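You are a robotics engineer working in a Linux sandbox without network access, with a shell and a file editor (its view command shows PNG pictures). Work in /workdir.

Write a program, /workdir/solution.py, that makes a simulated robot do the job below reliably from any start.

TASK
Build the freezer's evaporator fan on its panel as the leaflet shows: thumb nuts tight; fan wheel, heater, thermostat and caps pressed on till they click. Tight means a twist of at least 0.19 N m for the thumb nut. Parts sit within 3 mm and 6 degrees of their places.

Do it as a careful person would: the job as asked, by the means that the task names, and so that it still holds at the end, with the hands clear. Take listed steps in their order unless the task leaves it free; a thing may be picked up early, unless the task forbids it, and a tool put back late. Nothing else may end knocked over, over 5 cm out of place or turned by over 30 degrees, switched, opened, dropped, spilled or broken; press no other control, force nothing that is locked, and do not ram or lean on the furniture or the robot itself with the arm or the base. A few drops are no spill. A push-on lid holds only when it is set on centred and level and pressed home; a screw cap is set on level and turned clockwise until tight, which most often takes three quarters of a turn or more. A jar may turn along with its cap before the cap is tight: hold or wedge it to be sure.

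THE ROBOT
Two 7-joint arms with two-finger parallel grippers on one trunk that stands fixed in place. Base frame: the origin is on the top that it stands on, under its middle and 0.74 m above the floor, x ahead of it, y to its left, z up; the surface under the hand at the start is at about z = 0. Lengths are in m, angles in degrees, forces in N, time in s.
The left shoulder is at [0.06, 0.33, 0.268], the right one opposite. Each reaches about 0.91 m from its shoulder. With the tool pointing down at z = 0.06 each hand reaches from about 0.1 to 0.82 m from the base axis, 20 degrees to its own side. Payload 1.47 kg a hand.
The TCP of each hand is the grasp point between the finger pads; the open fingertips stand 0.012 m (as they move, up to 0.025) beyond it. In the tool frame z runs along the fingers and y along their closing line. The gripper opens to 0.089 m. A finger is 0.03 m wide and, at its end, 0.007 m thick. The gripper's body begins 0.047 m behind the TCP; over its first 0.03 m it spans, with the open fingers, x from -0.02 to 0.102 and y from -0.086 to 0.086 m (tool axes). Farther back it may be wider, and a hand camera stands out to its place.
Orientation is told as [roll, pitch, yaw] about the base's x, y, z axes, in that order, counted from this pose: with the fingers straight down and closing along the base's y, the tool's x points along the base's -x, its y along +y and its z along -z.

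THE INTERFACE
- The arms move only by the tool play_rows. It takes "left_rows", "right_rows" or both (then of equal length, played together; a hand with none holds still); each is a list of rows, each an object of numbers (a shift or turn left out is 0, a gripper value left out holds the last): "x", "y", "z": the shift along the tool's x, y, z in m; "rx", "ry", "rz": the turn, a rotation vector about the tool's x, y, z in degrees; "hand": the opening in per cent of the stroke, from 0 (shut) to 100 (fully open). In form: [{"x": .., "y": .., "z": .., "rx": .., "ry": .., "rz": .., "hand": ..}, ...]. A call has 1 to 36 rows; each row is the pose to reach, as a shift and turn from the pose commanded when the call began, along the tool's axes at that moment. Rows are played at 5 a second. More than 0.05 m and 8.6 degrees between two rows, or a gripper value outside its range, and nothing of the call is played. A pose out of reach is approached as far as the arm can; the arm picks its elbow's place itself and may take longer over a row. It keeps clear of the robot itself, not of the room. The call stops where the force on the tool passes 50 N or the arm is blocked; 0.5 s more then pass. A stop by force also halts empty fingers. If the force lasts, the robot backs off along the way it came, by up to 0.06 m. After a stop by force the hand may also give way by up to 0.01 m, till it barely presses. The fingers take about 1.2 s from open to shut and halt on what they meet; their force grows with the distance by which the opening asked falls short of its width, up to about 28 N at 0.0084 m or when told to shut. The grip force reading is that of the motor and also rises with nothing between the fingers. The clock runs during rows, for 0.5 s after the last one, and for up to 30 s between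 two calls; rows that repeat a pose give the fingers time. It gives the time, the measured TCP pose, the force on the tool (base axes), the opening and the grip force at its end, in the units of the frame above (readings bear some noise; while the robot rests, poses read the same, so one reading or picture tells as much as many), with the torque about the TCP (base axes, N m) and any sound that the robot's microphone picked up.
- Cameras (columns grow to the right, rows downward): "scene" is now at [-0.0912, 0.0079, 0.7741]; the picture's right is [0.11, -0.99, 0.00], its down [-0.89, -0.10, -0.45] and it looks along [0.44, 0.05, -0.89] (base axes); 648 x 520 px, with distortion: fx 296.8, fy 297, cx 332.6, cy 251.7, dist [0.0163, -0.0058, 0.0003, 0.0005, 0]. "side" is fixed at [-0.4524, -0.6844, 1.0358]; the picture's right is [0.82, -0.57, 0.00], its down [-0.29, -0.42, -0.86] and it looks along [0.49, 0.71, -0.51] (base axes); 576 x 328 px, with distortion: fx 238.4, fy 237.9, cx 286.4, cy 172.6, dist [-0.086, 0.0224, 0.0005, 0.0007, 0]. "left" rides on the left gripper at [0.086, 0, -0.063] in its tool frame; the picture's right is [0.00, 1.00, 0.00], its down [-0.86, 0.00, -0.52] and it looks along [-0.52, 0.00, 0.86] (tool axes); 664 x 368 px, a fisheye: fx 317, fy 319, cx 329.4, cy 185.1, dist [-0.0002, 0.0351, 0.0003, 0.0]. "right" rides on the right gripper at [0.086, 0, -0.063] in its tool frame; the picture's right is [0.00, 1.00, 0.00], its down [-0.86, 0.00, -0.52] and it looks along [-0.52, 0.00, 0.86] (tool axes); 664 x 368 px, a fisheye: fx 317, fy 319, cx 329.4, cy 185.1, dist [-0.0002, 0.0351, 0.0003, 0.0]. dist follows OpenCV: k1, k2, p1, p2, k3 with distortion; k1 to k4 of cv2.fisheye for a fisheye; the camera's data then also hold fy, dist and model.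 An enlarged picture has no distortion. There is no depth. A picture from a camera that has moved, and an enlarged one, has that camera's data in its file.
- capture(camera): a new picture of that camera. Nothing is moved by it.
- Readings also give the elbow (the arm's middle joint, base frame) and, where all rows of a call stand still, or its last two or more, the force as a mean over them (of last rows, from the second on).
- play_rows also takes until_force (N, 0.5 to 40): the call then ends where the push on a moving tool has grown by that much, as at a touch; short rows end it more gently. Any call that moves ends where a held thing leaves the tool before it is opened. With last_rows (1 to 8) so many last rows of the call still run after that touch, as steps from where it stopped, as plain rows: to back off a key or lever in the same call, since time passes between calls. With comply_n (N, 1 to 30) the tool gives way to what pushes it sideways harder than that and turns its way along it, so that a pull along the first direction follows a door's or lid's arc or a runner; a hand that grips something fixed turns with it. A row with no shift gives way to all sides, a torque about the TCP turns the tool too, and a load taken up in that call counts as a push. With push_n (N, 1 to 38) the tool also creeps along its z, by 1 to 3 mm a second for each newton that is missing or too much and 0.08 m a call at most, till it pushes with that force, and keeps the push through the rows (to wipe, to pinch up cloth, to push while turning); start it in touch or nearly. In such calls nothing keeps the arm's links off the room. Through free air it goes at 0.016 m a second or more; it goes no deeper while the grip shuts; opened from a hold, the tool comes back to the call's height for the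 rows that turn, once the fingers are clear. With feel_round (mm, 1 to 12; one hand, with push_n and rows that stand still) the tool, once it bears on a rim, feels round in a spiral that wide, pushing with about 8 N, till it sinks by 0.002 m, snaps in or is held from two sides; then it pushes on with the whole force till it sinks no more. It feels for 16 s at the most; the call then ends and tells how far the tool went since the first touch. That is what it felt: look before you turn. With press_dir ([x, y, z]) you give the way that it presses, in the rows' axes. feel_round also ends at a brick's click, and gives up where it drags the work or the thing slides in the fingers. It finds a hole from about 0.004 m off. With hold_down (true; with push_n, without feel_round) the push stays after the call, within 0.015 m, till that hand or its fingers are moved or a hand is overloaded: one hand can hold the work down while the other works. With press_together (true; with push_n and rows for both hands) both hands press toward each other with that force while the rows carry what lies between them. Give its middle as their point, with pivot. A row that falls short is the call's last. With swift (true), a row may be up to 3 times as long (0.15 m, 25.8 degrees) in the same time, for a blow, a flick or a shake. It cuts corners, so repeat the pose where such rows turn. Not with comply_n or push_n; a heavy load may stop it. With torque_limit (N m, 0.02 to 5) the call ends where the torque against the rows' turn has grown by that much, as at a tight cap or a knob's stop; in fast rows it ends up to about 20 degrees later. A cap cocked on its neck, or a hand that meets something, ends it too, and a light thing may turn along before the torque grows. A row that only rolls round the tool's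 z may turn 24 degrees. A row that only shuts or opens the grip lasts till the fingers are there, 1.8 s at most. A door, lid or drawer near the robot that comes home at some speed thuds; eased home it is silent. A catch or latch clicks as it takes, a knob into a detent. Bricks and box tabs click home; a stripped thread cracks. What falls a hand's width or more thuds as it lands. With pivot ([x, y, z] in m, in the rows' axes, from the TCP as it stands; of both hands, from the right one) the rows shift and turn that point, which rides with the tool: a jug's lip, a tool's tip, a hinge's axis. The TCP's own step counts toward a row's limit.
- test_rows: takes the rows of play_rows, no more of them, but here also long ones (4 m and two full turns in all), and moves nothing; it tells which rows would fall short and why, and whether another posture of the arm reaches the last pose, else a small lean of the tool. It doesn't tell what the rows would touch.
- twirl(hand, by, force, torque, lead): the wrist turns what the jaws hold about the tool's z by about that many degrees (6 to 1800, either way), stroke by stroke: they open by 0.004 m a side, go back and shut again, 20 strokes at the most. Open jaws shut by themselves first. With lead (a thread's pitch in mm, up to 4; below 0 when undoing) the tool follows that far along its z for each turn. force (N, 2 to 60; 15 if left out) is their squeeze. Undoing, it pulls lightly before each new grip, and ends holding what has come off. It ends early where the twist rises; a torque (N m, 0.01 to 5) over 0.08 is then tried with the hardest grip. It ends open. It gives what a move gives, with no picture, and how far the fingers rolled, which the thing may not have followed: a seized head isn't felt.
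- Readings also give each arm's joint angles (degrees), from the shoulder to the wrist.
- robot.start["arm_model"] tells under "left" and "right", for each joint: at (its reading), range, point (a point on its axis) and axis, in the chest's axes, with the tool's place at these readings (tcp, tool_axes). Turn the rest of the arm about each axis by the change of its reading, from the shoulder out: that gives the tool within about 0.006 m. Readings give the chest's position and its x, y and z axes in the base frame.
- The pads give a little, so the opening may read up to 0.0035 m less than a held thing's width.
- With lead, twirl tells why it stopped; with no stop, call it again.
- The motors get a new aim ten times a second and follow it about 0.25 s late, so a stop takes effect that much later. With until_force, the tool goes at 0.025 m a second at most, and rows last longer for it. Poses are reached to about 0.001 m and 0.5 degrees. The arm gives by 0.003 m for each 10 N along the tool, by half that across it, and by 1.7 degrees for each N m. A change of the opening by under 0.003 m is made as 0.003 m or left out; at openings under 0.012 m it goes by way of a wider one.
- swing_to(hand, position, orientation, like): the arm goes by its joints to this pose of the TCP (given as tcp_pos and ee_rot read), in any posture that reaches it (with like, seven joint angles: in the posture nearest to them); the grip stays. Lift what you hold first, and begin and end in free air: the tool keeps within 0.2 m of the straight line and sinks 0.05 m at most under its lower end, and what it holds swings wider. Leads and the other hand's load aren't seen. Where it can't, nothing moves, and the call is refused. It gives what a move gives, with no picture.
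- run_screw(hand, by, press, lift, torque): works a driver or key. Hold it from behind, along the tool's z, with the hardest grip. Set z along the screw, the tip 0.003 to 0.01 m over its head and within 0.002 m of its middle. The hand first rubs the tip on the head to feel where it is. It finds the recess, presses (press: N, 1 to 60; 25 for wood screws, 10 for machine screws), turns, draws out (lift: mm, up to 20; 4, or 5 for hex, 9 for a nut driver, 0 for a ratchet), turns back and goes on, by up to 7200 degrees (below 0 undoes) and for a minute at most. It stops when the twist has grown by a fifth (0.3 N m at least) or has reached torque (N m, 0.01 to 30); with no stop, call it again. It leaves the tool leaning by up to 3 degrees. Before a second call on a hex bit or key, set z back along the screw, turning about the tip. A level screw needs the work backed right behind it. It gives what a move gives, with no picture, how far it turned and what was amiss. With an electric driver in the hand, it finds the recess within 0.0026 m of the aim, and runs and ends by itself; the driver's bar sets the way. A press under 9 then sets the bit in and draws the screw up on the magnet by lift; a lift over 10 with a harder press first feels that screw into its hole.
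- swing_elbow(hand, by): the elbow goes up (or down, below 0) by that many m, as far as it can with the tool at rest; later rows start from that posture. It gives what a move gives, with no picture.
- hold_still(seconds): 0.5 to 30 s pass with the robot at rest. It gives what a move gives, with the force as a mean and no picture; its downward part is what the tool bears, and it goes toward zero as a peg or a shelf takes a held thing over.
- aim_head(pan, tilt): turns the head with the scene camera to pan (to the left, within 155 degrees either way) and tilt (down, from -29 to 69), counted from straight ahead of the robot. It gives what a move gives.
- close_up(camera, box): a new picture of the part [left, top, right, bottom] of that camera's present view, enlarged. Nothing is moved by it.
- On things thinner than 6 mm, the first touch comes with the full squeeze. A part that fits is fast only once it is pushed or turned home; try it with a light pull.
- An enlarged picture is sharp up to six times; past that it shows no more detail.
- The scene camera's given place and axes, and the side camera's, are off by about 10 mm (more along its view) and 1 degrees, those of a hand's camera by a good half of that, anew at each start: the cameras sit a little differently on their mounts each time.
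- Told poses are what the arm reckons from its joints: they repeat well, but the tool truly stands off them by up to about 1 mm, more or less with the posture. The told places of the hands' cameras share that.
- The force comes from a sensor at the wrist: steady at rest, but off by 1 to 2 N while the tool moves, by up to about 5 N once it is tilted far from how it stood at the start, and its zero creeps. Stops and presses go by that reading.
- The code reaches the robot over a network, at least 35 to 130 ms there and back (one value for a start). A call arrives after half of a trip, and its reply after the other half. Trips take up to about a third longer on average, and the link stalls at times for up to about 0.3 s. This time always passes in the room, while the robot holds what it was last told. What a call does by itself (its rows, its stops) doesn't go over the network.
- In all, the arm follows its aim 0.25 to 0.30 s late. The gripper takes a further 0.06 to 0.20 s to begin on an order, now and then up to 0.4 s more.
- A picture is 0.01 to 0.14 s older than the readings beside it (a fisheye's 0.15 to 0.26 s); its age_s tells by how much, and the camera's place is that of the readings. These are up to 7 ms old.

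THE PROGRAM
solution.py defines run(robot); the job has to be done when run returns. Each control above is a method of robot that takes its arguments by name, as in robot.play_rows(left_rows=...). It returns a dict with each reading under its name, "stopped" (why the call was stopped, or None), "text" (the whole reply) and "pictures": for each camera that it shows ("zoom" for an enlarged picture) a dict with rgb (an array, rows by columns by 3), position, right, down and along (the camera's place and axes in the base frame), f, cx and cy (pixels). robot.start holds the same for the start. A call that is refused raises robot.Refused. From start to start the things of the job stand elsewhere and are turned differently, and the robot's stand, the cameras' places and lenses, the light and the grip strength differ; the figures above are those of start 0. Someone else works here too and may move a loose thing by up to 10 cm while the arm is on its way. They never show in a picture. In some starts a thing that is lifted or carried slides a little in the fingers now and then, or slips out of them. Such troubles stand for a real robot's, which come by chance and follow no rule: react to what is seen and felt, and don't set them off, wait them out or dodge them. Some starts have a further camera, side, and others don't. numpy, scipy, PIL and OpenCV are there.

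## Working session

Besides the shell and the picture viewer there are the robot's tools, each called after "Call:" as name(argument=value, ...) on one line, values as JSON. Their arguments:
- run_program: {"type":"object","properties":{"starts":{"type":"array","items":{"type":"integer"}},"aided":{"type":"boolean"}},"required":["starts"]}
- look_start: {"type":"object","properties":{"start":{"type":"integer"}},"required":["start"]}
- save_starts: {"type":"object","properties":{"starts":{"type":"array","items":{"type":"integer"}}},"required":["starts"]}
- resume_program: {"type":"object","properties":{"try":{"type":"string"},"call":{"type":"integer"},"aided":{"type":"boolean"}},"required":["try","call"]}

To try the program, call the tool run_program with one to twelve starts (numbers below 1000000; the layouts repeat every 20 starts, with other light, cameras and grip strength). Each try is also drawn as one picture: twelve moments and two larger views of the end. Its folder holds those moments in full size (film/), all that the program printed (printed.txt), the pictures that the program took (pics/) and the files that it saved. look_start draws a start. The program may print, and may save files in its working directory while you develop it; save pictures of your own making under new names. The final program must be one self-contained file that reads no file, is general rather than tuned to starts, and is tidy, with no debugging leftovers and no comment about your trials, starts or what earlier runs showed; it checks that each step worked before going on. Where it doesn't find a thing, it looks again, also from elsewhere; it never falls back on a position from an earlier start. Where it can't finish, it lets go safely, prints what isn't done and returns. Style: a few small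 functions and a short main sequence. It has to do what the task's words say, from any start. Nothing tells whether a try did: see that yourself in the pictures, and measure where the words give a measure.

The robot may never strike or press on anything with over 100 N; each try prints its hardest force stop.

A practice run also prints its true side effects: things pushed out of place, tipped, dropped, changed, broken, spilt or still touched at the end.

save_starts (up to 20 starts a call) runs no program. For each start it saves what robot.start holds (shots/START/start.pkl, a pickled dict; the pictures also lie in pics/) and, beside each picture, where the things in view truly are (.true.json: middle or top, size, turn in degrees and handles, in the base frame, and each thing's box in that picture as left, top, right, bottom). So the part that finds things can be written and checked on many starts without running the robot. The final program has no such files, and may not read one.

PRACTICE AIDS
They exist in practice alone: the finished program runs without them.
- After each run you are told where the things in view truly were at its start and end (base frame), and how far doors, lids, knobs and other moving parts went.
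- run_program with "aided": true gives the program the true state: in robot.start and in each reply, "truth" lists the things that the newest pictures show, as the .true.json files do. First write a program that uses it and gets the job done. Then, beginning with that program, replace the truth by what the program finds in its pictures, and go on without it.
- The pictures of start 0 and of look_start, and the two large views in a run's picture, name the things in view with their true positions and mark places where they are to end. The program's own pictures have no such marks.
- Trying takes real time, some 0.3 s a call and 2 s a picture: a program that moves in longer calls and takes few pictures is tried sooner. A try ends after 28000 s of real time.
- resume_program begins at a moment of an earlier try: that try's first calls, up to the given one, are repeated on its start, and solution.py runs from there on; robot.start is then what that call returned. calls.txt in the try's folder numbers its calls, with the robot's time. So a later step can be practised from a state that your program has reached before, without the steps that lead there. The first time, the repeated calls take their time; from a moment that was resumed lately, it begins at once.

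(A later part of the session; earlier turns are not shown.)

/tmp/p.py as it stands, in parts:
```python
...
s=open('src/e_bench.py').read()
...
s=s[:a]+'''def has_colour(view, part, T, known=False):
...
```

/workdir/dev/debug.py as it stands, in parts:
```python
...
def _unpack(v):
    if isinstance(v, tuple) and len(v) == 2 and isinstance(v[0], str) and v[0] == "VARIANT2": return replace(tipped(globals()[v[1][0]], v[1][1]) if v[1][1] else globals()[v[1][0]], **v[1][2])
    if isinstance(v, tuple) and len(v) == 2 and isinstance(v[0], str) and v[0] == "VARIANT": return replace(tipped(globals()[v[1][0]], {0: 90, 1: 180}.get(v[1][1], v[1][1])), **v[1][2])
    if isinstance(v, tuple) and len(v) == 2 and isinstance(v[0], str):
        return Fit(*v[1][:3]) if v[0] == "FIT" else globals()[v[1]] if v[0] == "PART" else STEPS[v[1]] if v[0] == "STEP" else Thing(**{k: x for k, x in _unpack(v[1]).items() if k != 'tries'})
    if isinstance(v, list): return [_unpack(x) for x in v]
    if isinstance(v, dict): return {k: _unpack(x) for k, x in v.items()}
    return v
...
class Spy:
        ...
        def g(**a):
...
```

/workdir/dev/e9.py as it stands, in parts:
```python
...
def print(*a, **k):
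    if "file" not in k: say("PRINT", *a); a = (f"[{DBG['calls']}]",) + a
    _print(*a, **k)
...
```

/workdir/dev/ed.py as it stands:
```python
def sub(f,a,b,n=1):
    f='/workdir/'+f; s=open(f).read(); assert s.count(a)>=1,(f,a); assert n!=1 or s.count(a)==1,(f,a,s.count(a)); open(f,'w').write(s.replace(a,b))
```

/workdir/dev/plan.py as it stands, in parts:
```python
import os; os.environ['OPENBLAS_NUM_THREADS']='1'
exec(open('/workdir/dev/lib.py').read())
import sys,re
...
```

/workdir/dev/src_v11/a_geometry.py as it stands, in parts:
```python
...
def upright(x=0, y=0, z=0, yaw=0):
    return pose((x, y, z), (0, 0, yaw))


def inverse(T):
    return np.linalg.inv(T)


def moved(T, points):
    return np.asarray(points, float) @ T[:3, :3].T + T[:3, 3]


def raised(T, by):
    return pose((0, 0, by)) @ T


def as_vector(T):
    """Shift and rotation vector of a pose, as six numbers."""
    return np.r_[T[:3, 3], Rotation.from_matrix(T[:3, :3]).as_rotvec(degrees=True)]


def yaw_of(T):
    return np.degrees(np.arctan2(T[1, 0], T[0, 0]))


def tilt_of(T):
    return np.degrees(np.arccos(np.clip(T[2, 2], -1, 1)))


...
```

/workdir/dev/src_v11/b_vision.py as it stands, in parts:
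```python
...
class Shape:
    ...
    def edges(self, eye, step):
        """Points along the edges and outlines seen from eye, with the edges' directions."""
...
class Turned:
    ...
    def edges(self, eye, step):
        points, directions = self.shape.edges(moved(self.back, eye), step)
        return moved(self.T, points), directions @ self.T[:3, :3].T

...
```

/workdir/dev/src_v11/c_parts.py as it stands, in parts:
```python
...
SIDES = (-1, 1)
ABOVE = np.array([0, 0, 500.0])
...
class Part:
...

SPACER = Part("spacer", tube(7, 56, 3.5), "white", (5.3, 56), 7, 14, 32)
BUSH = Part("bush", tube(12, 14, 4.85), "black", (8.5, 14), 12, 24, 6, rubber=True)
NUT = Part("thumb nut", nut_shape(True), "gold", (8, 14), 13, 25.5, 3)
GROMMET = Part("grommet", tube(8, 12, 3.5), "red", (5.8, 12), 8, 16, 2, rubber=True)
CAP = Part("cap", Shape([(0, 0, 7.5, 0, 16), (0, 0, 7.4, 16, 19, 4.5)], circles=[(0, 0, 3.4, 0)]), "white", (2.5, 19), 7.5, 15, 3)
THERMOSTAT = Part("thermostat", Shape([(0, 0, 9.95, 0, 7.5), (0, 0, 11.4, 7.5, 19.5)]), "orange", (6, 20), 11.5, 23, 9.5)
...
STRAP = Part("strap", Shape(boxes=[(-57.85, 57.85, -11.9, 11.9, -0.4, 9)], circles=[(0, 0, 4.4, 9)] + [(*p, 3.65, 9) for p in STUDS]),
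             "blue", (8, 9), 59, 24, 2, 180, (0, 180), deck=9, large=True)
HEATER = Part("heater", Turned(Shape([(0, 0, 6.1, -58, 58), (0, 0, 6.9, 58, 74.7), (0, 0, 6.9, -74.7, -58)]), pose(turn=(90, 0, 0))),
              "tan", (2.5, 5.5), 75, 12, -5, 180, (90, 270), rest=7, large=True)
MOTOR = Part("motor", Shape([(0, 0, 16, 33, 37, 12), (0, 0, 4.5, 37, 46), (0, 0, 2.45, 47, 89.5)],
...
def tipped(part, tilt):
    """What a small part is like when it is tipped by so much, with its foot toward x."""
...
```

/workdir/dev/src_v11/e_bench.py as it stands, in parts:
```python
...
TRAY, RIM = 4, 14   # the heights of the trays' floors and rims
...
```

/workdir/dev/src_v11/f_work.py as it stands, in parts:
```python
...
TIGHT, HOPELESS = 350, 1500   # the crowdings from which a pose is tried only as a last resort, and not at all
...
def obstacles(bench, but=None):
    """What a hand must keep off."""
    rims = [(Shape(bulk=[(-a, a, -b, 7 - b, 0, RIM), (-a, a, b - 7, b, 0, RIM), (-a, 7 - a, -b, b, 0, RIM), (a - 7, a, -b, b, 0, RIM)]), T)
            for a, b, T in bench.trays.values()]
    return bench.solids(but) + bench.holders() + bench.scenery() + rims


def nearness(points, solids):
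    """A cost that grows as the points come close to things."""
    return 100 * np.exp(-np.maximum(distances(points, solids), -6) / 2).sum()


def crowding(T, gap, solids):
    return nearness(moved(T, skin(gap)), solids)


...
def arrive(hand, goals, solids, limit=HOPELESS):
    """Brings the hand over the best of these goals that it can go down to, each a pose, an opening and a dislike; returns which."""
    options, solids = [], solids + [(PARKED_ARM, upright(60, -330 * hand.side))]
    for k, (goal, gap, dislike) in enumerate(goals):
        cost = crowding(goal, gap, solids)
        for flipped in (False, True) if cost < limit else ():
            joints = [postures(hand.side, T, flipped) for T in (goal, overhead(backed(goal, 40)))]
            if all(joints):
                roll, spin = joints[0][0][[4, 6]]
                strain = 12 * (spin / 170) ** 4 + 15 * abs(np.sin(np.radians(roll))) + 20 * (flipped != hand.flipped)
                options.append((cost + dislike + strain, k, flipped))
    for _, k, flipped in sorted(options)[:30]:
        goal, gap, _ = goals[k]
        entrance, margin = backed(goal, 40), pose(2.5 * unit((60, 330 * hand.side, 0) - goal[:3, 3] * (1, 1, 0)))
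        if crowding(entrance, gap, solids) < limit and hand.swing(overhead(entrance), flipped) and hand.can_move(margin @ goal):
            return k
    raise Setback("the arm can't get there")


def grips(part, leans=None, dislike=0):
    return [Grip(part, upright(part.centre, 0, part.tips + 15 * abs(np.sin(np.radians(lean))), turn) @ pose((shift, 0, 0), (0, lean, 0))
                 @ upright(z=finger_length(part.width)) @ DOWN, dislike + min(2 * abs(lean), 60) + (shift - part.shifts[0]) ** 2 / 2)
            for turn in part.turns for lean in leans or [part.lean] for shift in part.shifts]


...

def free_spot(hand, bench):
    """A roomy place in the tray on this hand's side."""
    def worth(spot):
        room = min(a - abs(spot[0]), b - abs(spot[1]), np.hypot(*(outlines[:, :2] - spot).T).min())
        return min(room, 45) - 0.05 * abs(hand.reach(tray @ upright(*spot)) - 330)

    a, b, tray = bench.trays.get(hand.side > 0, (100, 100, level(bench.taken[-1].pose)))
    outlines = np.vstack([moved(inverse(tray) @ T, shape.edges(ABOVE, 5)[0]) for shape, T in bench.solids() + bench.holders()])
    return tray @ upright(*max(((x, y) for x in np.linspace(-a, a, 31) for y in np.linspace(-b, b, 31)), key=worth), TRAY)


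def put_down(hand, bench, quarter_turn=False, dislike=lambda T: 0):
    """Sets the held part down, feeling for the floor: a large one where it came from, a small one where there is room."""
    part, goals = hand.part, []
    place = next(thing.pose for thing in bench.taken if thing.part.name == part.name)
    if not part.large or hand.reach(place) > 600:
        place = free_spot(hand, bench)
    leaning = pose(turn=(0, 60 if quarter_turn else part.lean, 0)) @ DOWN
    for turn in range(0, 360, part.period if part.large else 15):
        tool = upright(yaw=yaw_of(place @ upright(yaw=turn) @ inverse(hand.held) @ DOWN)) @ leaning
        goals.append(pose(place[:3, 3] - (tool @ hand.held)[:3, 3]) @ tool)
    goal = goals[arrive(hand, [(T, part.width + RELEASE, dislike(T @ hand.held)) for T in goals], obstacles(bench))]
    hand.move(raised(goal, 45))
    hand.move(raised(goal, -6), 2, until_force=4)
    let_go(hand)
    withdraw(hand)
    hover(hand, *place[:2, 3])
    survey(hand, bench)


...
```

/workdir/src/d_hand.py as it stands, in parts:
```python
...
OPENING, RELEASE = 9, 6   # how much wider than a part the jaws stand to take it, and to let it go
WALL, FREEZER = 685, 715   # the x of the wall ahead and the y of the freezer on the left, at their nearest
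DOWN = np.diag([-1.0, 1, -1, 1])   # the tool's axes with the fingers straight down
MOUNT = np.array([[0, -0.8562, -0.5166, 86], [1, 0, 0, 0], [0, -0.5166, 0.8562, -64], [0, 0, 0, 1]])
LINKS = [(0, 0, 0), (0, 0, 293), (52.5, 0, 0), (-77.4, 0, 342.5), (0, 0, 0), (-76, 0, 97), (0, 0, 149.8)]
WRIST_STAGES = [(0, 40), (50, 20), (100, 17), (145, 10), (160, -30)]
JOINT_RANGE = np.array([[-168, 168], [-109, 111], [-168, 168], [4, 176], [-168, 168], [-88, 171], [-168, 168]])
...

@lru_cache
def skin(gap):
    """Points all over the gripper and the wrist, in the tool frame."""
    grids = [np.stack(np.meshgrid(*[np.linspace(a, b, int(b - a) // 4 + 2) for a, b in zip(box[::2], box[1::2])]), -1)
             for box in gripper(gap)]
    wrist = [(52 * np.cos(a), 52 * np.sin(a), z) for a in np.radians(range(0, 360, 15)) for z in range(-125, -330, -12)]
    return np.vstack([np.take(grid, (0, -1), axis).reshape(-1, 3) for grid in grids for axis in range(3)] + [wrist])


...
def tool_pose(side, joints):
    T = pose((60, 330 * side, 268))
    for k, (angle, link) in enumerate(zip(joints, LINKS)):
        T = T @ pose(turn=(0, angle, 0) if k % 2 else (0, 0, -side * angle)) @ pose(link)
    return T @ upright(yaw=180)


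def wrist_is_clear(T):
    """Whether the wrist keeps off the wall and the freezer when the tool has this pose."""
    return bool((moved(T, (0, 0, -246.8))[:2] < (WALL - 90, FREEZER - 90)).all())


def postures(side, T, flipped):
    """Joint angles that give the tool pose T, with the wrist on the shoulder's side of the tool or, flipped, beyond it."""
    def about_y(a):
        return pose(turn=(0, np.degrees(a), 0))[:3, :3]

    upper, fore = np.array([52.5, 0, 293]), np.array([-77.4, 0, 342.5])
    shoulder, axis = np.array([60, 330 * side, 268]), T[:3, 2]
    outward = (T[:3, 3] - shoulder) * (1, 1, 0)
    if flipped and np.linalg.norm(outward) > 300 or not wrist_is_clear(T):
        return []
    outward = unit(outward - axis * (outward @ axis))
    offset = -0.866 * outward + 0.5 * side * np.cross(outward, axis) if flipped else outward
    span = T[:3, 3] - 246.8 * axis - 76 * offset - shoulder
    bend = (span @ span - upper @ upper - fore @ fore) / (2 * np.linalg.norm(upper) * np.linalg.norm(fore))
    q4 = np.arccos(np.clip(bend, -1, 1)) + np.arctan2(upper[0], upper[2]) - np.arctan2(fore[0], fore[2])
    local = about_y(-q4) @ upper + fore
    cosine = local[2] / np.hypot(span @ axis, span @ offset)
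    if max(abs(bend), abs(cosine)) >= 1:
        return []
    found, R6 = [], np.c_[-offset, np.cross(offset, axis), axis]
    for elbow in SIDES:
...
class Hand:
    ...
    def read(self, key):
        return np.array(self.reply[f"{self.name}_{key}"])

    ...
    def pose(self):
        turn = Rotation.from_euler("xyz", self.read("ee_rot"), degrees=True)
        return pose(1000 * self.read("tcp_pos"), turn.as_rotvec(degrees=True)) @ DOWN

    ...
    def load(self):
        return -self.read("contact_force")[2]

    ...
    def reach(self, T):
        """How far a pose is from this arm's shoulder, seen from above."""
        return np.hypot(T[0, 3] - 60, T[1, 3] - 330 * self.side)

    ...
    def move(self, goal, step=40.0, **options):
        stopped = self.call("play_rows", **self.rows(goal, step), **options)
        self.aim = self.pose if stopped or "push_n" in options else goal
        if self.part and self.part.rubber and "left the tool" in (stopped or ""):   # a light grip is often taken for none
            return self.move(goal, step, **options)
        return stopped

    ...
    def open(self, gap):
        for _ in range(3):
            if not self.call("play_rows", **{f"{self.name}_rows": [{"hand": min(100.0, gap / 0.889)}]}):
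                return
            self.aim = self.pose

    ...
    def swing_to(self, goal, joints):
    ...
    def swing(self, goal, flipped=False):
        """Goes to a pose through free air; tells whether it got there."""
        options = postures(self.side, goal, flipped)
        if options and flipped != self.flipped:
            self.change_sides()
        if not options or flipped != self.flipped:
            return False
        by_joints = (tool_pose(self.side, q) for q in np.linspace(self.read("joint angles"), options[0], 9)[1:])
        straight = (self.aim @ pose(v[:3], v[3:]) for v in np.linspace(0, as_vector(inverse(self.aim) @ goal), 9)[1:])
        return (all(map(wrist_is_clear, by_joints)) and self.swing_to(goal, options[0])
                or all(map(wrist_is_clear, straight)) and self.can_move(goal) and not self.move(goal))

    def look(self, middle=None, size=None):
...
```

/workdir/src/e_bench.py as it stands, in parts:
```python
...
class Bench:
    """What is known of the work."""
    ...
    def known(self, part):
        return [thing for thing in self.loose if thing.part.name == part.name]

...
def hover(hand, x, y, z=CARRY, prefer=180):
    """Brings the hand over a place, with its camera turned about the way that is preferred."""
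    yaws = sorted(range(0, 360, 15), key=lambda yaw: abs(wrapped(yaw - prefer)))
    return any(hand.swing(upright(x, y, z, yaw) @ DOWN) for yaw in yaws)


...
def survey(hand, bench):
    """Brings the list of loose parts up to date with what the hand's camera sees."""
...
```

```bash
cd /workdir && python3 - <<'E'
exec(open('/workdir/dev/ed.py').read())
sub('src/d_hand.py','WALL, FREEZER = 685, 715','WALL, FREEZER = 700, 715')
sub('src/d_hand.py','''def wrist_is_clear(T):
    """Whether the wrist keeps off the wall and the freezer when the tool has this pose."""
    return bool((moved(T, (0, 0, -246.8))[:2] < (WALL - 90, FREEZER - 90)).all())
''','''def overreach(T):
    """By how much the wrist comes too near the wall or the freezer when the tool has this pose."""
    return max(0, *(moved(T, (0, 0, -246.8))[:2] + 90 - (WALL, FREEZER)))
''')
sub('src/d_hand.py','or not wrist_is_clear(T):','or overreach(T):')
sub('src/d_hand.py','''        return (all(map(wrist_is_clear, by_joints)) and self.swing_to(goal, options[0])
                or all(map(wrist_is_clear, straight)) and self.can_move(goal) and not self.move(goal))
''','''        allowed = overreach(self.aim) + 30
        return (max(map(overreach, by_joints)) < allowed and self.swing_to(goal, options[0])
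                or max(map(overreach, straight)) < allowed and self.can_move(goal) and not self.move(goal))
''')
sub('src/f_work.py','''def free_spot(hand, bench):
    """A roomy place in the tray on this hand's side."""
    def worth(spot):
        room = min(a - abs(spot[0]), b - abs(spot[1]), np.hypot(*(outlines[:, :2] - spot).T).min())
        return min(room, 45) - 0.05 * abs(hand.reach(tray @ upright(*spot)) - 330)
''','''def free_spots(hand, bench):
    """The roomiest places in the tray on this hand's side, each with a dislike."""
    def dislike(spot):
        room = min(a - abs(spot[0]), b - abs(spot[1]), np.hypot(*(outlines[:, :2] - spot).T).min())
        return max(40 - room, 0) ** 2 / 4 + 0.1 * abs(hand.reach(tray @ upright(*spot)) - 330)
''')
sub('src/f_work.py','''    return tray @ upright(*max(((x, y) for x in np.linspace(-a, a, 31) for y in np.linspace(-b, b, 31)), key=worth), TRAY)
''','''    spots = sorted(((x, y) for x in np.linspace(-a, a, 15) for y in np.linspace(-b, b, 15)), key=dislike)
    return [(tray @ upright(*spot, TRAY), dislike(spot)) for spot in spots[:12]]
''')
sub('src/f_work.py','''    place = next(thing.pose for thing in bench.taken if thing.part.name == part.name)
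    if not part.large or hand.reach(place) > 600:
        place = free_spot(hand, bench)
    leaning = pose(turn=(0, 60 if quarter_turn else part.lean, 0)) @ DOWN
    for turn in range(0, 360, part.period if part.large else 15):
        tool = upright(yaw=yaw_of(place @ upright(yaw=turn) @ inverse(hand.held) @ DOWN)) @ leaning
        goals.append(pose(place[:3, 3] - (tool @ hand.held)[:3, 3]) @ tool)
    goal = goals[arrive(hand, [(T, part.width + RELEASE, dislike(T @ hand.held)) for T in goals], obstacles(bench))]
''','''    origin = next(thing.pose for thing in bench.taken if thing.part.name == part.name)
    leaning = pose(turn=(0, 60 if quarter_turn else part.lean, 0)) @ DOWN
    for place, cramp in [(origin, 0)] if part.large and hand.reach(origin) < 600 else free_spots(hand, bench):
        for turn in range(0, 360, part.period if part.large else 20):
            tool = upright(yaw=yaw_of(place @ upright(yaw=turn) @ inverse(hand.held) @ DOWN)) @ leaning
            tool = pose(place[:3, 3] - (tool @ hand.held)[:3, 3]) @ tool
            goals.append((tool, part.width + RELEASE, cramp + dislike(tool @ hand.held)))
    goal = goals[arrive(hand, goals, obstacles(bench))][0]
''')
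sub('src/f_work.py','''    hover(hand, *place[:2, 3])
    survey(hand, bench)
''','''    hover(hand, *(goal @ hand.held)[:2, 3])
    survey(hand, bench)
''')
E
cat > /tmp/t2.py <<'E'
exec(open('/workdir/dev/lib.py').read())
import sys
class Done(Exception): pass
class FH(Hand):
    def __init__(s,side): s.side=side; s.name='left' if side>0 else 'right'; s.mount=MOUNT
    flipped=False
    def swing(s,g,f=False): s.last=(g,f); return bool(postures(s.side,g,f))
    def can_move(s,g): return True
_arr=arrive
def arrive(hand,goals,solids,limit=HOPELESS):
    t=time.time(); k=_arr(hand,goals,solids,limit); T,gap,d=goals[k]
    per=[(round(crowding(T,gap,[s])),np.round(s[1][:3,3])) for s in solids if crowding(T,gap,[s])>10]
    print('   crowd',round(crowding(T,gap,solids)),'dislike',round(d),np.round(T[:3,3]),'yaw',round(yaw_of(T@DOWN)),'W',np.round(moved(T,(0,0,-246.8))),hand.last[1],np.round(postures(hand.side,T,hand.last[1])[0]),per,f'{time.time()-t:.1f}s'); raise Done
for run in sys.argv[1:]:
  for k,part,side in ((6,NUT,1),(7,NUT,1),(9,THERMOSTAT,-1),(11,GROMMET,-1),(16,CAP,1),(0,SPACER,1),(2,BUSH,1)):
    f=f'/workdir/runs/{run}/s_{k}.pkl'
    if not os.path.exists(f): continue
    st=pickle.load(open(f,'rb')); b=Bench(); vars(b).update(_unpack(st['bench']))
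    th=b.known(part)
    if not th: continue
    b.loose.remove(th[0]); b.taken.append(th[0])
    h=FH(side); lying=tipped(part,90); g=grips(lying)[0]; h.part=lying; h.held=inverse(g.pose)
    print(run,part.name,end='')
    try: put_down(h,b,True)
    except Done: pass
    except Setback as e: print(e)
E
python3 /tmp/t2.py 049_start25 049_start18 049_start19 043_start3
```

```text
049_start25 thumb nut   crowd 269 dislike 3 [367. 354.  14.] yaw -74 W [425. 148. 137.] False [106.  91. -70. 133.  42.  71.  96.] [(153, array([411.,  74.,  -0.])), (114, array([377., 292.,   7.]))] 1.7s
049_start25 thumb nut   crowd 261 dislike 3 [367. 354.  14.] yaw -74 W [425. 148. 137.] False [106.  91. -70. 133.  42.  71.  96.] [(145, array([411.,  74.,   0.])), (114, array([377., 292.,   7.]))] 1.6s
049_start25 thermostat   crowd 11 dislike 9 [ 286. -216.   14.] yaw 100 W [249.  -5. 137.] False [144.  90. -69. 138.  44.  78.  99.] [] 1.8s
049_start25 grommet   crowd 2 dislike 5 [ 308. -215.   14.] yaw -100 W [ 271. -425.  137.] False [-133.   95.   47.  163.  -77.   49.  -71.] [] 1.9s
049_start25 cap   crowd 294 dislike 2 [378. 419.  14.] yaw 46 W [527. 572. 137.] False [ -80.   71.   62.  104.  -26.   96. -131.] [(11, array([403., 440.,   5.])), (281, array([328., 342.,   0.]))] 1.8s
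049_start25 spacer   crowd 480 dislike 61 [397. 422.  16.] yaw 46 W [546. 575. 140.] False [ -77.   73.   62.   99.  -26.   98. -131.] [(37, array([409., 386.,   4.])), (132, array([404., 441.,   4.])), (309, array([328., 342.,   0.]))] 1.7s
049_start25 bush   crowd 542 dislike 56 [341. 351.  14.] yaw 66 W [430. 545. 137.] False [-105.   87.   71.  128.  -39.   82. -105.] [(107, array([349., 375.,   3.])), (51, array([298., 340.,   4.])), (183, array([408., 385.,   5.])), (142, array([403., 440.,   5.])), (52, array([328., 342.,   0.]))] 1.7s
049_start18 thumb nut   crowd 106 dislike 3 [353. 342.  14.] yaw -96 W [331. 130. 137.] False [126.  92. -64. 147.  51.  58.  86.] [(18, array([283., 297.,   4.])), (87, array([357., 281.,   7.]))] 1.4s
049_start18 thumb nut   crowd 103 dislike 3 [353. 342.  14.] yaw -96 W [331. 130. 137.] False [126.  92. -64. 147.  51.  58.  86.] [(14, array([282., 297.,   4.])), (87, array([357., 281.,   7.]))] 1.2s
049_start18 thermostat   crowd 19 dislike 8 [ 264. -233.   14.] yaw 160 W [  63. -162.  137.] True [ 159.   73.  -58.  153. -149.  -21.  -87.] [(18, array([ 358., -281.,    0.]))] 1.4s
049_start18 grommet   crowd 35 dislike 1 [ 407. -366.   14.] yaw -80 W [ 446. -577.  137.] False [-104.   91.   72.  123.  -38.   74.  -98.] [(34, array([ 358., -281.,    0.]))] 1.5s
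049_start18 cap   crowd 271 dislike 3 [353. 342.  14.] yaw -96 W [331. 130. 137.] False [126.  92. -64. 147.  51.  58.  86.] [(162, array([286.,   5., 129.])), (22, array([284., 301.,   4.])), (84, array([357., 281.,   7.]))] 1.4s
049_start18 spacer   crowd 265 dislike 25 [381. 347.  16.] yaw 144 W [208. 473. 140.] False [-110.   62.   36.  166.  -67.  -21.  -58.] [(33, array([293., 427.,   4.])), (120, array([346., 367.,   4.])), (13, array([351., 425.,   4.])), (53, array([262., 387.,   4.])), (43, array([406., 366.,   4.]))] 1.3s
049_start18 bush   crowd 870 dislike 25 [348. 363.  14.] yaw 64 W [441. 555. 137.] False [-103.   86.   71.  125.  -37.   84. -108.] [(57, array([351., 425.,   3.])), (172, array([406., 366.,   5.])), (146, array([411., 421.,   4.])), (493, array([317., 339.,   0.]))] 1.5s
049_start19 thumb nut   crowd 184 dislike 1 [355. 477.  14.] yaw -75 W [411. 271. 137.] False [ 95.  90. -64. 144.  49.  51.  84.] [(85, array([330., 151.,   0.])), (98, array([365., 416.,   7.]))] 1.3s
049_start19 thumb nut   crowd 193 dislike 1 [355. 477.  14.] yaw -75 W [411. 271. 137.] False [ 95.  90. -64. 144.  49.  51.  84.] [(93, array([330., 152.,   0.])), (98, array([365., 416.,   7.]))] 1.2s
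049_start19 thermostat   crowd 10 dislike 1 [ 281. -112.   14.] yaw -71 W [ 352. -314.  137.] False [-89.  88.  57. 155. -59.  40. -77.] [] 1.4s
049_start19 grommet   crowd 5 dislike 1 [ 281. -112.   14.] yaw -71 W [ 352. -314.  137.] False [-89.  88.  57. 155. -59.  40. -77.] [] 1.5s
049_start19 cap   crowd 79 dislike 2 [298. 493.  14.] yaw -115 W [209. 299. 137.] True [  91.   70.  -60.  157. -150.    1. -100.] [(28, array([289., 420.,   3.])), (17, array([251., 504.,   3.])), (32, array([285., 465.,   4.]))] 1.4s
049_start19 spacer   crowd 575 dislike 11 [191. 534.  16.] yaw -155 W [ -2. 443. 140.] True [150.  90.  66. 174.  85. -29. 159.] [(574, array([315., 466.,   0.]))] 1.2s
049_start19 bush   crowd 1455 dislike 14 [298. 493.  14.] yaw -115 W [209. 299. 137.] True [  91.   70.  -60.  157. -150.    1. -100.] [(847, array([233., 430.,   4.])), (500, array([293., 375.,   4.])), (31, array([290., 420.,   4.])), (68, array([252., 504.,   4.]))] 1.3s
043_start3 thumb nut   crowd 237 dislike 5 [358. 380.  14.] yaw 28 W [547. 481. 137.] False [ -62.   57.   50.  108.  -19.   93. -146.] [(215, array([371., 444.,   5.])), (21, array([301., 344.,   0.]))] 1.3s
043_start3 thermostat   crowd 27 dislike 12 [ 234. -212.   14.] yaw -60 W [ 343. -396.  137.] False [-116.   99.   62.  153.  -59.   79.  -88.] [(13, array([ 376., -240.,    6.])), (11, array([ 239., -333.,    4.]))] 1.5s
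043_start3 grommet   crowd 35 dislike 4 [ 359. -368.   14.] yaw -80 W [ 397. -578.  137.] False [-114.   90.   71.  130.  -41.   76.  -99.] [(34, array([ 309., -282.,    0.]))] 1.5s
043_start3 spacer   crowd 600 dislike 20 [409. 379.  16.] yaw 48 W [551. 539. 140.] False [ -79.   80.   68.  102.  -30.   95. -121.] [(31, array([379., 391.,   4.])), (566, array([301., 344.,   0.]))] 1.6s
043_start3 bush   crowd 589 dislike 21 [351. 433.  14.] yaw 28 W [539. 534. 137.] False [ -49.   46.   28.  106.  -10.   93. -163.] [(586, array([301., 344.,   0.]))] 1.4s
```

```bash
cd /workdir && python3 - <<'E'
exec(open('/workdir/dev/ed.py').read())
sub('src/d_hand.py','''def skin(gap):
    """Points all over the gripper and the wrist, in the tool frame."""
''','''def skin(gap, leaning=False):
    """Points all over the gripper and the wrist, in the tool frame. The wrist of a leaning tool may bulge to any side."""
''')
sub('src/d_hand.py','''    wrist = [(52 * np.cos(a), 52 * np.sin(a), z) for a in np.radians(range(0, 360, 15)) for z in range(-125, -330, -12)]
''','''    rings = [(52, z) for z in range(-125, -330, -12)] + [(r, z) for r in (80, 110) for z in range(-220, -300, -12)] * leaning
    wrist = [(r * np.cos(a), r * np.sin(a), z) for r, z in rings for a in np.linspace(0, 2 * np.pi, r // 2)]
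''')
sub('src/f_work.py','''moved(T, skin(gap)), solids)''','''moved(T, skin(gap, bool(tilt_of(T) < 140))), solids)''')
sub('src/f_work.py','''            goals.append((tool, part.width + RELEASE, cramp + dislike(tool @ hand.held)))
''','''            tool = tool if part.large else raised(tool, TRAY - moved(tool, outline)[:, 2].min())
            goals.append((tool, part.width + RELEASE, cramp + dislike(tool @ hand.held)))
''')
sub('src/f_work.py','''    leaning = pose(turn=(0, 60 if''','''    outline = np.vstack([moved(hand.held, part.shape.edges(ABOVE, 3)[0]), skin(part.width)])
    leaning = pose(turn=(0, 60 if''')
sub('src/f_work.py','''    hand.move(raised(goal, 45))
    hand.move(raised(goal, -6), 2, until_force=4)
''','''    hand.move(raised(goal, 45 if part.large else 25))
    hand.move(raised(goal, -8), 2, until_force=4)
''')
E
sed -n '/^def set_aside/,/^def make_room/p' src/f_work.py; python3 /tmp/t2.py 049_start25 049_start18 049_start19 043_start3 049_start22 043_start4
```

```text
def set_aside(hand, bench, thing):
    """Puts a thing that was just taken where there is room; a toppled one gets a quarter turn if it is held for that."""
    bench.failed = []
    if hand.part is thing.part and thing.part.lean:
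        put_down(hand, bench, quarter_turn=True)
    else:
        put_down(hand, bench, dislike=lambda T: easiest(bench, Thing(thing.part, T))[0] if thing.part.period else 0)


def make_room(hand, bench, thing):
049_start25 thumb nut   crowd 3 dislike 4 [364. 371.  29.] yaw 126 W [240. 545. 153.] False [-144.   86.   58.  158.  -59.   37.  -75.] [] 1.4s
049_start25 thumb nut   crowd 3 dislike 2 [334. 415.  29.] yaw 146 W [158. 536. 153.] False [-166.   85.   50.  166.  -72.   33.  -68.] [] 1.4s
049_start25 thermostat   crowd 2 dislike 5 [ 327. -230.   29.] yaw -60 W [ 434. -415.  153.] False [-96.  89.  71. 139. -42.  71. -95.] [] 1.3s
049_start25 grommet   crowd 2 dislike 4 [ 428. -368.   29.] yaw -80 W [ 466. -578.  153.] False [-101.   89.   74.  120.  -35.   74.  -98.] [] 1.6s
049_start25 cap   crowd 2 dislike 4 [364. 371.  29.] yaw 126 W [240. 545. 153.] False [-144.   86.   58.  158.  -59.   37.  -75.] [] 1.5s
049_start25 spacer   crowd 5 dislike 28 [363. 372.  44.] yaw 126 W [239. 546. 168.] False [-145.   84.   61.  160.  -55.   38.  -75.] [] 1.4s
049_start25 bush   crowd 33 dislike 9 [350. 434.  29.] yaw 146 W [174. 555. 153.] False [-157.   82.   53.  162.  -64.   26.  -70.] [(31, array([328., 342.,   0.]))] 1.5s
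049_start18 thumb nut   crowd 6 dislike 3 [339. 376.  29.] yaw 124 W [219. 554. 153.] False [-153.   90.   58.  159.  -60.   48.  -77.] [] 1.4s
049_start18 thumb nut   crowd 2 dislike 3 [339. 376.  29.] yaw 124 W [219. 554. 153.] False [-153.   90.   58.  159.  -60.   48.  -77.] [] 1.3s
049_start18 thermostat   crowd 2 dislike 5 [ 327. -229.   29.] yaw -60 W [ 435. -414.  153.] False [-95.  89.  71. 139. -41.  71. -95.] [] 1.5s
049_start18 grommet   crowd 1 dislike 1 [ 407. -366.   29.] yaw -80 W [ 446. -577.  153.] False [-104.   88.   73.  124.  -36.   74.  -98.] [] 1.5s
049_start18 cap   crowd 3 dislike 3 [339. 377.  29.] yaw 124 W [219. 554. 153.] False [-153.   90.   58.  159.  -60.   48.  -77.] [] 1.4s
049_start18 spacer   crowd 8 dislike 23 [371. 357.  44.] yaw 124 W [252. 534. 168.] False [-141.   83.   61.  160.  -55.   35.  -74.] [] 1.4s
049_start18 bush   crowd 11 dislike 3 [339. 377.  29.] yaw 124 W [219. 554. 153.] False [-153.   90.   58.  159.  -60.   48.  -77.] [] 1.6s
049_start19 thumb nut   crowd 8 dislike 2 [319. 538.  29.] yaw 5 W [532. 557. 153.] False [ 29.  72. -65. 105.  26.  96. 127.] [] 1.4s
049_start19 thumb nut   crowd 3 dislike 1 [318. 530.  29.] yaw 165 W [111. 584. 153.] False [-167.   78.   53.  161.  -61.   18.  -69.] [] 1.3s
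049_start19 thermostat   crowd 2 dislike 1 [ 296. -100.   29.] yaw -31 W [ 480. -208.  153.] False [-59.  88.  73. 128. -37.  73. -98.] [] 1.5s
049_start19 grommet   crowd 2 dislike 0 [ 325. -151.   29.] yaw -71 W [ 396. -353.  153.] False [-92.  88.  65. 149. -48.  49. -83.] [] 1.6s
049_start19 cap   crowd 3 dislike 1 [318. 530.  29.] yaw 165 W [111. 584. 153.] False [-167.   78.   53.  161.  -61.   18.  -69.] [] 1.5s
049_start19 spacer   crowd 2 dislike 11 [188. 544.  44.] yaw -175 W [-25. 525. 168.] False [121. 103.  47. 169. -80.  69. -70.] [] 1.3s
049_start19 bush   crowd 29 dislike 1 [302. 510.  29.] yaw 165 W [ 95. 565. 153.] False [   3.  -81. -129.  164.  -68.   25.  -68.] [(18, array([286., 466.,   4.]))] 1.4s
043_start3 thumb nut   crowd 7 dislike 8 [355. 370.  29.] yaw 48 W [497. 530. 153.] False [ -88.   75.   69.  116.  -29.   91. -120.] [] 1.5s
043_start3 thermostat   crowd 3 dislike 9 [ 279. -211.   29.] yaw -60 W [ 387. -396.  153.] False [-103.   91.   68.  148.  -48.   71.  -91.] [] 1.7s
043_start3 grommet   crowd 2 dislike 2 [ 381. -368.   29.] yaw -80 W [ 419. -578.  153.] False [-109.   88.   73.  128.  -37.   75.  -99.] [] 1.5s
043_start3 spacer   crowd 4 dislike 30 [335. 375.  44.] yaw 128 W [202. 543. 168.] False [-158.   88.   59.  163.  -62.   46.  -75.] [] 1.6s
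043_start3 bush   crowd 19 dislike 29 [333. 431.  29.] yaw 28 W [521. 532. 153.] False [ -50.   42.   28.  111.   -9.   92. -164.] [(14, array([301., 344.,   0.]))] 1.5s
049_start22 thumb nut   crowd 2 dislike 5 [345. 344.  29.] yaw 80 W [384. 554. 153.] False [-116.   88.   71.  137.  -40.   73.  -97.] [] 1.4s
049_start22 thumb nut   crowd 2 dislike 5 [345. 344.  29.] yaw 80 W [384. 554. 153.] False [-116.   88.   71.  137.  -40.   73.  -97.] [] 1.4s
049_start22 thermostat   crowd 2 dislike 5 [ 327. -224.   29.] yaw -60 W [ 435. -408.  153.] False [-95.  89.  71. 139. -42.  70. -94.] [] 1.6s
049_start22 grommet   crowd 2 dislike 1 [ 408. -367.   29.] yaw -80 W [ 446. -577.  153.] False [-104.   88.   73.  124.  -36.   74.  -98.] [] 1.6s
049_start22 cap   crowd 2 dislike 5 [345. 344.  29.] yaw 80 W [384. 554. 153.] False [-116.   88.   71.  137.  -40.   73.  -97.] [] 1.4s
049_start22 spacer   crowd 9 dislike 22 [378. 332.  44.] yaw 120 W [272. 518. 168.] False [-134.   83.   61.  159.  -54.   33.  -74.] [] 1.6s
049_start22 bush   crowd 6 dislike 5 [358. 358.  29.] yaw 60 W [466. 542. 153.] False [ -97.   82.   72.  122.  -33.   86. -110.] [] 1.6s
043_start4 spacer   crowd 2 dislike 28 [334. 372.  44.] yaw 130 W [197. 535. 168.] False [-160.   88.   57.  165.  -64.   45.  -73.] [] 1.5s
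043_start4 bush   crowd 23 dislike 10 [329. 433.  29.] yaw 150 W [144. 541. 153.] False [  11.  -84. -131.  166.  -73.   32.  -68.] [(20, array([301., 348.,   0.]))] 1.5s
```

```bash
cd /workdir && python3 - <<'E'
exec(open('/workdir/dev/ed.py').read())
sub('src/f_work.py','''            goals.append((tool, part.width + RELEASE, cramp + dislike(tool @ hand.held)))
''','''            folded = max(340 - hand.reach(tool @ WRIST), 0) / 3
            goals.append((tool, part.width + RELEASE, cramp + folded + dislike(tool @ hand.held)))
''')
sub('src/f_work.py','spots[:12]]','spots[:6]]')
sub('src/d_hand.py','''WRIST_STAGES =''','''WRIST = upright(z=-246.8)   # in the tool frame
WRIST_STAGES =''')
sub('src/d_hand.py','''*(moved(T, (0, 0, -246.8))[:2] + 90''','''*((T @ WRIST)[:2, 3] + 90''')
sub('src/d_hand.py','''span = T[:3, 3] - 246.8 * axis - 76''','''span = (T @ WRIST)[:3, 3] - 76''')
sub('src/c_parts.py','''"tan", (2.5, 5.5), 75, 12, -5, 180, (90, 270), rest=7''','''"tan", (2.5, 5.5), 75, 12, -5, 180, (90, 270), LENGTHWISE, rest=7''')
sub('src/c_parts.py','''"blue", (8, 9), 59, 24, 2, 180, (0, 180), deck=9''','''"blue", (8, 9), 59, 24, 2, 180, (0, 180), LENGTHWISE, deck=9''')
sub('src/c_parts.py','''SPACER = Part("spacer"''','''LENGTHWISE = (0, -5, 5, -10, 10, -22, 22, -34, 34)
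SPACER = Part("spacer"''')
E
python3 /tmp/t2.py 049_start25 049_start18 049_start19 043_start3 | cut -c1-150
cat > /tmp/t3.py <<'E'
exec(open('/workdir/dev/lib.py').read())
v=load('/workdir/runs/049_start20/v0458.pkl'); b=v.bench
v=load('/workdir/runs/049_start20/v0459.pkl') if os.path.exists('/workdir/runs/049_start20/v0459.pkl') else load('/workdir/runs/049_start20/v0448.pkl'); b=v.bench
for th in b.known(HEATER):
    print(as_vector(th.pose))
    sol=obstacles(b,th)
    for g in grips(HEATER):
        T=th.pose@g.pose
        print(round(g.dislike),np.round(T[:3,3]),round(yaw_of(T@DOWN)),round(crowding(T,21,sol)),[(round(crowding(T,21,[s])),np.round(s[1][:3,3])) for s in sol if crowding(T,21,[s])>20],[len(postures(s,T,f)) for s in SIDES for f in (0,1)])
E
python3 /tmp/t3.py
```

```text
049_start25 thumb nut   crowd 3 dislike 24 [364. 371.  29.] yaw 126 W [240. 545. 153.] False [-144.   86.   58.  158.  -59.   37.  -75.] [] 0.8s
049_start25 thumb nut   crowd 3 dislike 24 [364. 371.  29.] yaw 126 W [240. 545. 153.] False [-144.   86.   58.  158.  -59.   37.  -75.] [] 0.7s
049_start25 thermostat   crowd 2 dislike 5 [ 327. -230.   29.] yaw -60 W [ 434. -415.  153.] False [-96.  89.  71. 139. -42.  71. -95.] [] 0.7s
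049_start25 grommet   crowd 2 dislike 4 [ 428. -368.   29.] yaw -80 W [ 466. -578.  153.] False [-101.   89.   74.  120.  -35.   74.  -98.] [] 0.7s
049_start25 cap   crowd 2 dislike 24 [364. 371.  29.] yaw 126 W [240. 545. 153.] False [-144.   86.   58.  158.  -59.   37.  -75.] [] 0.8s
049_start25 spacer   crowd 5 dislike 48 [363. 372.  44.] yaw 126 W [239. 546. 168.] False [-145.   84.   61.  160.  -55.   38.  -75.] [] 0.8s
049_start25 bush   crowd 33 dislike 39 [350. 434.  29.] yaw 146 W [174. 555. 153.] False [-157.   82.   53.  162.  -64.   26.  -70.] [(31, array([328.
049_start18 thumb nut   crowd 8 dislike 4 [348. 362.  29.] yaw -76 W [399. 155. 153.] False [111.  89. -70. 139.  42.  69.  94.] [] 0.7s
049_start18 thumb nut   crowd 8 dislike 4 [348. 362.  29.] yaw -76 W [399. 155. 153.] False [111.  89. -70. 139.  42.  69.  94.] [] 0.7s
049_start18 thermostat   crowd 2 dislike 5 [ 327. -229.   29.] yaw -60 W [ 435. -414.  153.] False [-95.  89.  71. 139. -41.  71. -95.] [] 0.8s
049_start18 grommet   crowd 1 dislike 1 [ 407. -366.   29.] yaw -80 W [ 446. -577.  153.] False [-104.   88.   73.  124.  -36.   74.  -98.] [] 0.7s
049_start18 cap   crowd 8 dislike 4 [348. 362.  29.] yaw -76 W [399. 155. 153.] False [111.  89. -70. 139.  42.  70.  94.] [] 0.7s
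049_start18 spacer   crowd 8 dislike 43 [371. 357.  44.] yaw 124 W [252. 534. 168.] False [-141.   83.   61.  160.  -55.   35.  -74.] [] 0.8s
049_start18 bush   crowd 18 dislike 8 [342. 394.  29.] yaw 44 W [495. 543. 153.] False [ -85.   67.   64.  115.  -26.   93. -130.] [(14, array([351., 
049_start19 thumb nut   crowd 27 dislike 4 [334. 511.  29.] yaw -75 W [390. 305. 153.] False [ 92.  87. -64. 150.  49.  44.  81.] [(18, array([330., 1
049_start19 thumb nut   crowd 4 dislike 28 [300. 528.  29.] yaw 165 W [ 94. 583. 153.] False [   5.  -81. -126.  162.  -63.   26.  -70.] [] 0.7s
049_start19 thermostat   crowd 2 dislike 1 [ 296. -100.   29.] yaw -31 W [ 480. -208.  153.] False [-59.  88.  73. 128. -37.  73. -98.] [] 0.8s
049_start19 grommet   crowd 2 dislike 1 [ 296. -100.   29.] yaw -31 W [ 480. -208.  153.] False [-59.  88.  73. 128. -37.  73. -98.] [] 0.8s
049_start19 cap   crowd 29 dislike 4 [334. 511.  29.] yaw -75 W [390. 305. 153.] False [ 92.  87. -64. 150.  49.  44.  81.] [(19, array([331., 151.,  
049_start19 spacer   crowd 16 dislike 11 [249. 550.  44.] yaw 5 W [462. 569. 168.] False [ 36.  75. -72. 120.  29.  90. 117.] [(14, array([391., 565.,
049_start19 bush   crowd 31 dislike 33 [320. 512.  29.] yaw 165 W [113. 566. 153.] False [-167.   77.   51.  164.  -65.   15.  -67.] [(16, array([333.
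043_start3 thumb nut   crowd 32 dislike 6 [372. 373.  29.] yaw 48 W [515. 532. 153.] False [ -85.   76.   69.  112.  -29.   93. -120.] [(27, array([37
043_start3 thermostat   crowd 3 dislike 10 [ 279. -231.   29.] yaw -60 W [ 387. -415.  153.] False [-106.   91.   69.  147.  -47.   74.  -93.] [] 0.8s
043_start3 grommet   crowd 2 dislike 2 [ 381. -368.   29.] yaw -80 W [ 419. -578.  153.] False [-109.   88.   73.  128.  -37.   75.  -99.] [] 0.7s
043_start3 spacer   crowd 4 dislike 58 [335. 375.  44.] yaw 128 W [202. 543. 168.] False [-158.   88.   59.  163.  -62.   46.  -75.] [] 0.7s
043_start3 bush   crowd 32 dislike 50 [319. 437.  29.] yaw 148 W [137. 550. 153.] False [   5.  -89. -129.  165.  -72.   41.  -70.] [(31, array([301.,Traceback (most recent call last):
  File "/tmp/t3.py", line 3, in <module>
    v=load('/workdir/runs/049_start20/v0459.pkl') if os.path.exists('/workdir/runs/049_start20/v0459.pkl') else load('/workdir/runs/049_start20/v0448.pkl'); b=v.bench
                                                                                                                ~~~~^^^^^^^^^^^^^^^^^^^^^^^^^^^^^^^^^^^^^^^
  File "<string>", line 52, in load
FileNotFoundError: [Errno 2] No such file or directory: '/workdir/runs/049_start20/v0448.pkl'
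```

```bash
cd /workdir && python3 - <<'E'
exec(open('/workdir/dev/ed.py').read())
sub('src/d_hand.py','''@lru_cache
def skin(gap, leaning=False):''','''def sleeve(radius, start, end):
    """Points round the z axis."""
    return [(radius * np.cos(a), radius * np.sin(a), z) for z in range(start, end, 12) for a in np.linspace(0, 2 * np.pi, radius // 2)]


@lru_cache
def skin(gap, leaning=False):''')
sub('src/d_hand.py','''    rings = [(52, z) for z in range(-125, -330, -12)] + [(r, z) for r in (80, 110) for z in range(-220, -300, -12)] * leaning
    wrist = [(r * np.cos(a), r * np.sin(a), z) for r, z in rings for a in np.linspace(0, 2 * np.pi, r // 2)]
''','''    wrist = sleeve(52, -329, -120) + (sleeve(80, -292, -215) + sleeve(110, -292, -215)) * leaning
''')
sub('src/d_hand.py','''def overreach(T):''','''def forearm(side, joints):
    """Points in and well round the forearm."""
    return moved(tool_pose(side, joints[:4]), sleeve(35, -300, 0) + sleeve(65, -300, 0))


def overreach(T):''')
sub('src/f_work.py','''                options.append((cost + dislike + strain, k, flipped))
''','''                low_arm = nearness(forearm(hand.side, joints[0][0]), solids) if is_leaning(goal) else 0
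                if cost + low_arm < limit:
                    options.append((cost + low_arm + dislike + strain, k, flipped))
''')
sub('src/f_work.py','''def crowding(T, gap, solids):
    return nearness(moved(T, skin(gap, bool(tilt_of(T) < 140))), solids)
''','''def is_leaning(T):
    return bool(tilt_of(T) < 140)


def crowding(T, gap, solids):
    return nearness(moved(T, skin(gap, is_leaning(T))), solids)
''')
E
python3 /tmp/t2.py 049_start25 049_start18 049_start19 043_start3 | cut -c1-150; ls runs/049_start20/v04[4-7]*.pkl
```

```text
049_start25 thumb nut   crowd 3 dislike 24 [364. 371.  29.] yaw 126 W [240. 545. 153.] False [-144.   86.   58.  158.  -59.   37.  -75.] [] 0.8s
049_start25 thumb nut   crowd 3 dislike 24 [364. 371.  29.] yaw 126 W [240. 545. 153.] False [-144.   86.   58.  158.  -59.   37.  -75.] [] 0.9s
049_start25 thermostat   crowd 2 dislike 5 [ 327. -230.   29.] yaw -60 W [ 434. -415.  153.] False [-96.  89.  71. 139. -42.  71. -95.] [] 0.9s
049_start25 grommet   crowd 2 dislike 4 [ 428. -368.   29.] yaw -80 W [ 466. -578.  153.] False [-101.   89.   74.  120.  -35.   74.  -98.] [] 1.0s
049_start25 cap   crowd 2 dislike 24 [364. 371.  29.] yaw 126 W [240. 545. 153.] False [-144.   86.   58.  158.  -59.   37.  -75.] [] 0.9s
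049_start25 spacer   crowd 5 dislike 48 [363. 372.  44.] yaw 126 W [239. 546. 168.] False [-145.   84.   61.  160.  -55.   38.  -75.] [] 0.8s
049_start25 bush   crowd 33 dislike 39 [350. 434.  29.] yaw 146 W [174. 555. 153.] False [-157.   82.   53.  162.  -64.   26.  -70.] [(31, array([328.
049_start18 thumb nut   crowd 6 dislike 25 [339. 376.  29.] yaw 124 W [219. 554. 153.] False [-153.   90.   58.  159.  -60.   48.  -77.] [] 0.9s
049_start18 thumb nut   crowd 2 dislike 25 [339. 376.  29.] yaw 124 W [219. 554. 153.] False [-153.   90.   58.  159.  -60.   48.  -77.] [] 0.9s
049_start18 thermostat   crowd 2 dislike 5 [ 327. -229.   29.] yaw -60 W [ 435. -414.  153.] False [-95.  89.  71. 139. -41.  71. -95.] [] 0.9s
049_start18 grommet   crowd 1 dislike 1 [ 407. -366.   29.] yaw -80 W [ 446. -577.  153.] False [-104.   88.   73.  124.  -36.   74.  -98.] [] 0.8s
049_start18 cap   crowd 3 dislike 25 [339. 377.  29.] yaw 124 W [219. 554. 153.] False [-153.   90.   58.  159.  -60.   48.  -77.] [] 0.9s
049_start18 spacer   crowd 8 dislike 43 [371. 357.  44.] yaw 124 W [252. 534. 168.] False [-141.   83.   61.  160.  -55.   35.  -74.] [] 0.8s
049_start18 bush   crowd 11 dislike 25 [339. 377.  29.] yaw 124 W [219. 554. 153.] False [-153.   90.   58.  159.  -60.   48.  -77.] [] 0.8s
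049_start19 thumb nut   crowd 9 dislike 28 [300. 528.  29.] yaw 165 W [ 94. 583. 153.] False [   5.  -81. -126.  162.  -63.   26.  -70.] [] 0.7s
049_start19 thumb nut   crowd 4 dislike 28 [300. 528.  29.] yaw 165 W [ 94. 583. 153.] False [   5.  -81. -126.  162.  -63.   26.  -70.] [] 0.8s
049_start19 thermostat   crowd 2 dislike 1 [ 296. -100.   29.] yaw -31 W [ 480. -208.  153.] False [-59.  88.  73. 128. -37.  73. -98.] [] 0.8s
049_start19 grommet   crowd 2 dislike 1 [ 296. -100.   29.] yaw -31 W [ 480. -208.  153.] False [-59.  88.  73. 128. -37.  73. -98.] [] 0.9s
049_start19 cap   crowd 4 dislike 28 [300. 528.  29.] yaw 165 W [ 94. 583. 153.] False [   5.  -81. -126.  162.  -63.   26.  -70.] [] 0.8s
049_start19 spacer   crowd 16 dislike 11 [249. 550.  44.] yaw 5 W [462. 569. 168.] False [ 36.  75. -72. 120.  29.  90. 117.] [(14, array([391., 565.,
049_start19 bush   crowd 31 dislike 33 [320. 512.  29.] yaw 165 W [113. 566. 153.] False [-167.   77.   51.  164.  -65.   15.  -67.] [(16, array([333.
043_start3 thumb nut   crowd 9 dislike 34 [336. 374.  29.] yaw 128 W [204. 542. 153.] False [-158.   90.   55.  162.  -65.   46.  -74.] [] 0.8s
043_start3 thermostat   crowd 3 dislike 10 [ 279. -231.   29.] yaw -60 W [ 387. -415.  153.] False [-106.   91.   69.  147.  -47.   74.  -93.] [] 0.9s
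043_start3 grommet   crowd 2 dislike 2 [ 381. -368.   29.] yaw -80 W [ 419. -578.  153.] False [-109.   88.   73.  128.  -37.   75.  -99.] [] 1.0s
043_start3 spacer   crowd 4 dislike 58 [335. 375.  44.] yaw 128 W [202. 543. 168.] False [-158.   88.   59.  163.  -62.   46.  -75.] [] 0.8s
043_start3 bush   crowd 32 dislike 50 [319. 437.  29.] yaw 148 W [137. 550. 153.] False [   5.  -89. -129.  165.  -72.   41.  -70.] [(31, array([301.,
runs/049_start20/v0447.pkl
runs/049_start20/v0449.pkl
runs/049_start20/v0453.pkl
runs/049_start20/v0455.pkl
runs/049_start20/v0456.pkl
runs/049_start20/v0458.pkl
runs/049_start20/v0460.pkl
runs/049_start20/v0464.pkl
runs/049_start20/v0466.pkl
runs/049_start20/v0467.pkl
runs/049_start20/v0469.pkl
runs/049_start20/v0471.pkl
runs/049_start20/v0475.pkl
runs/049_start20/v0477.pkl
runs/049_start20/v0478.pkl
```

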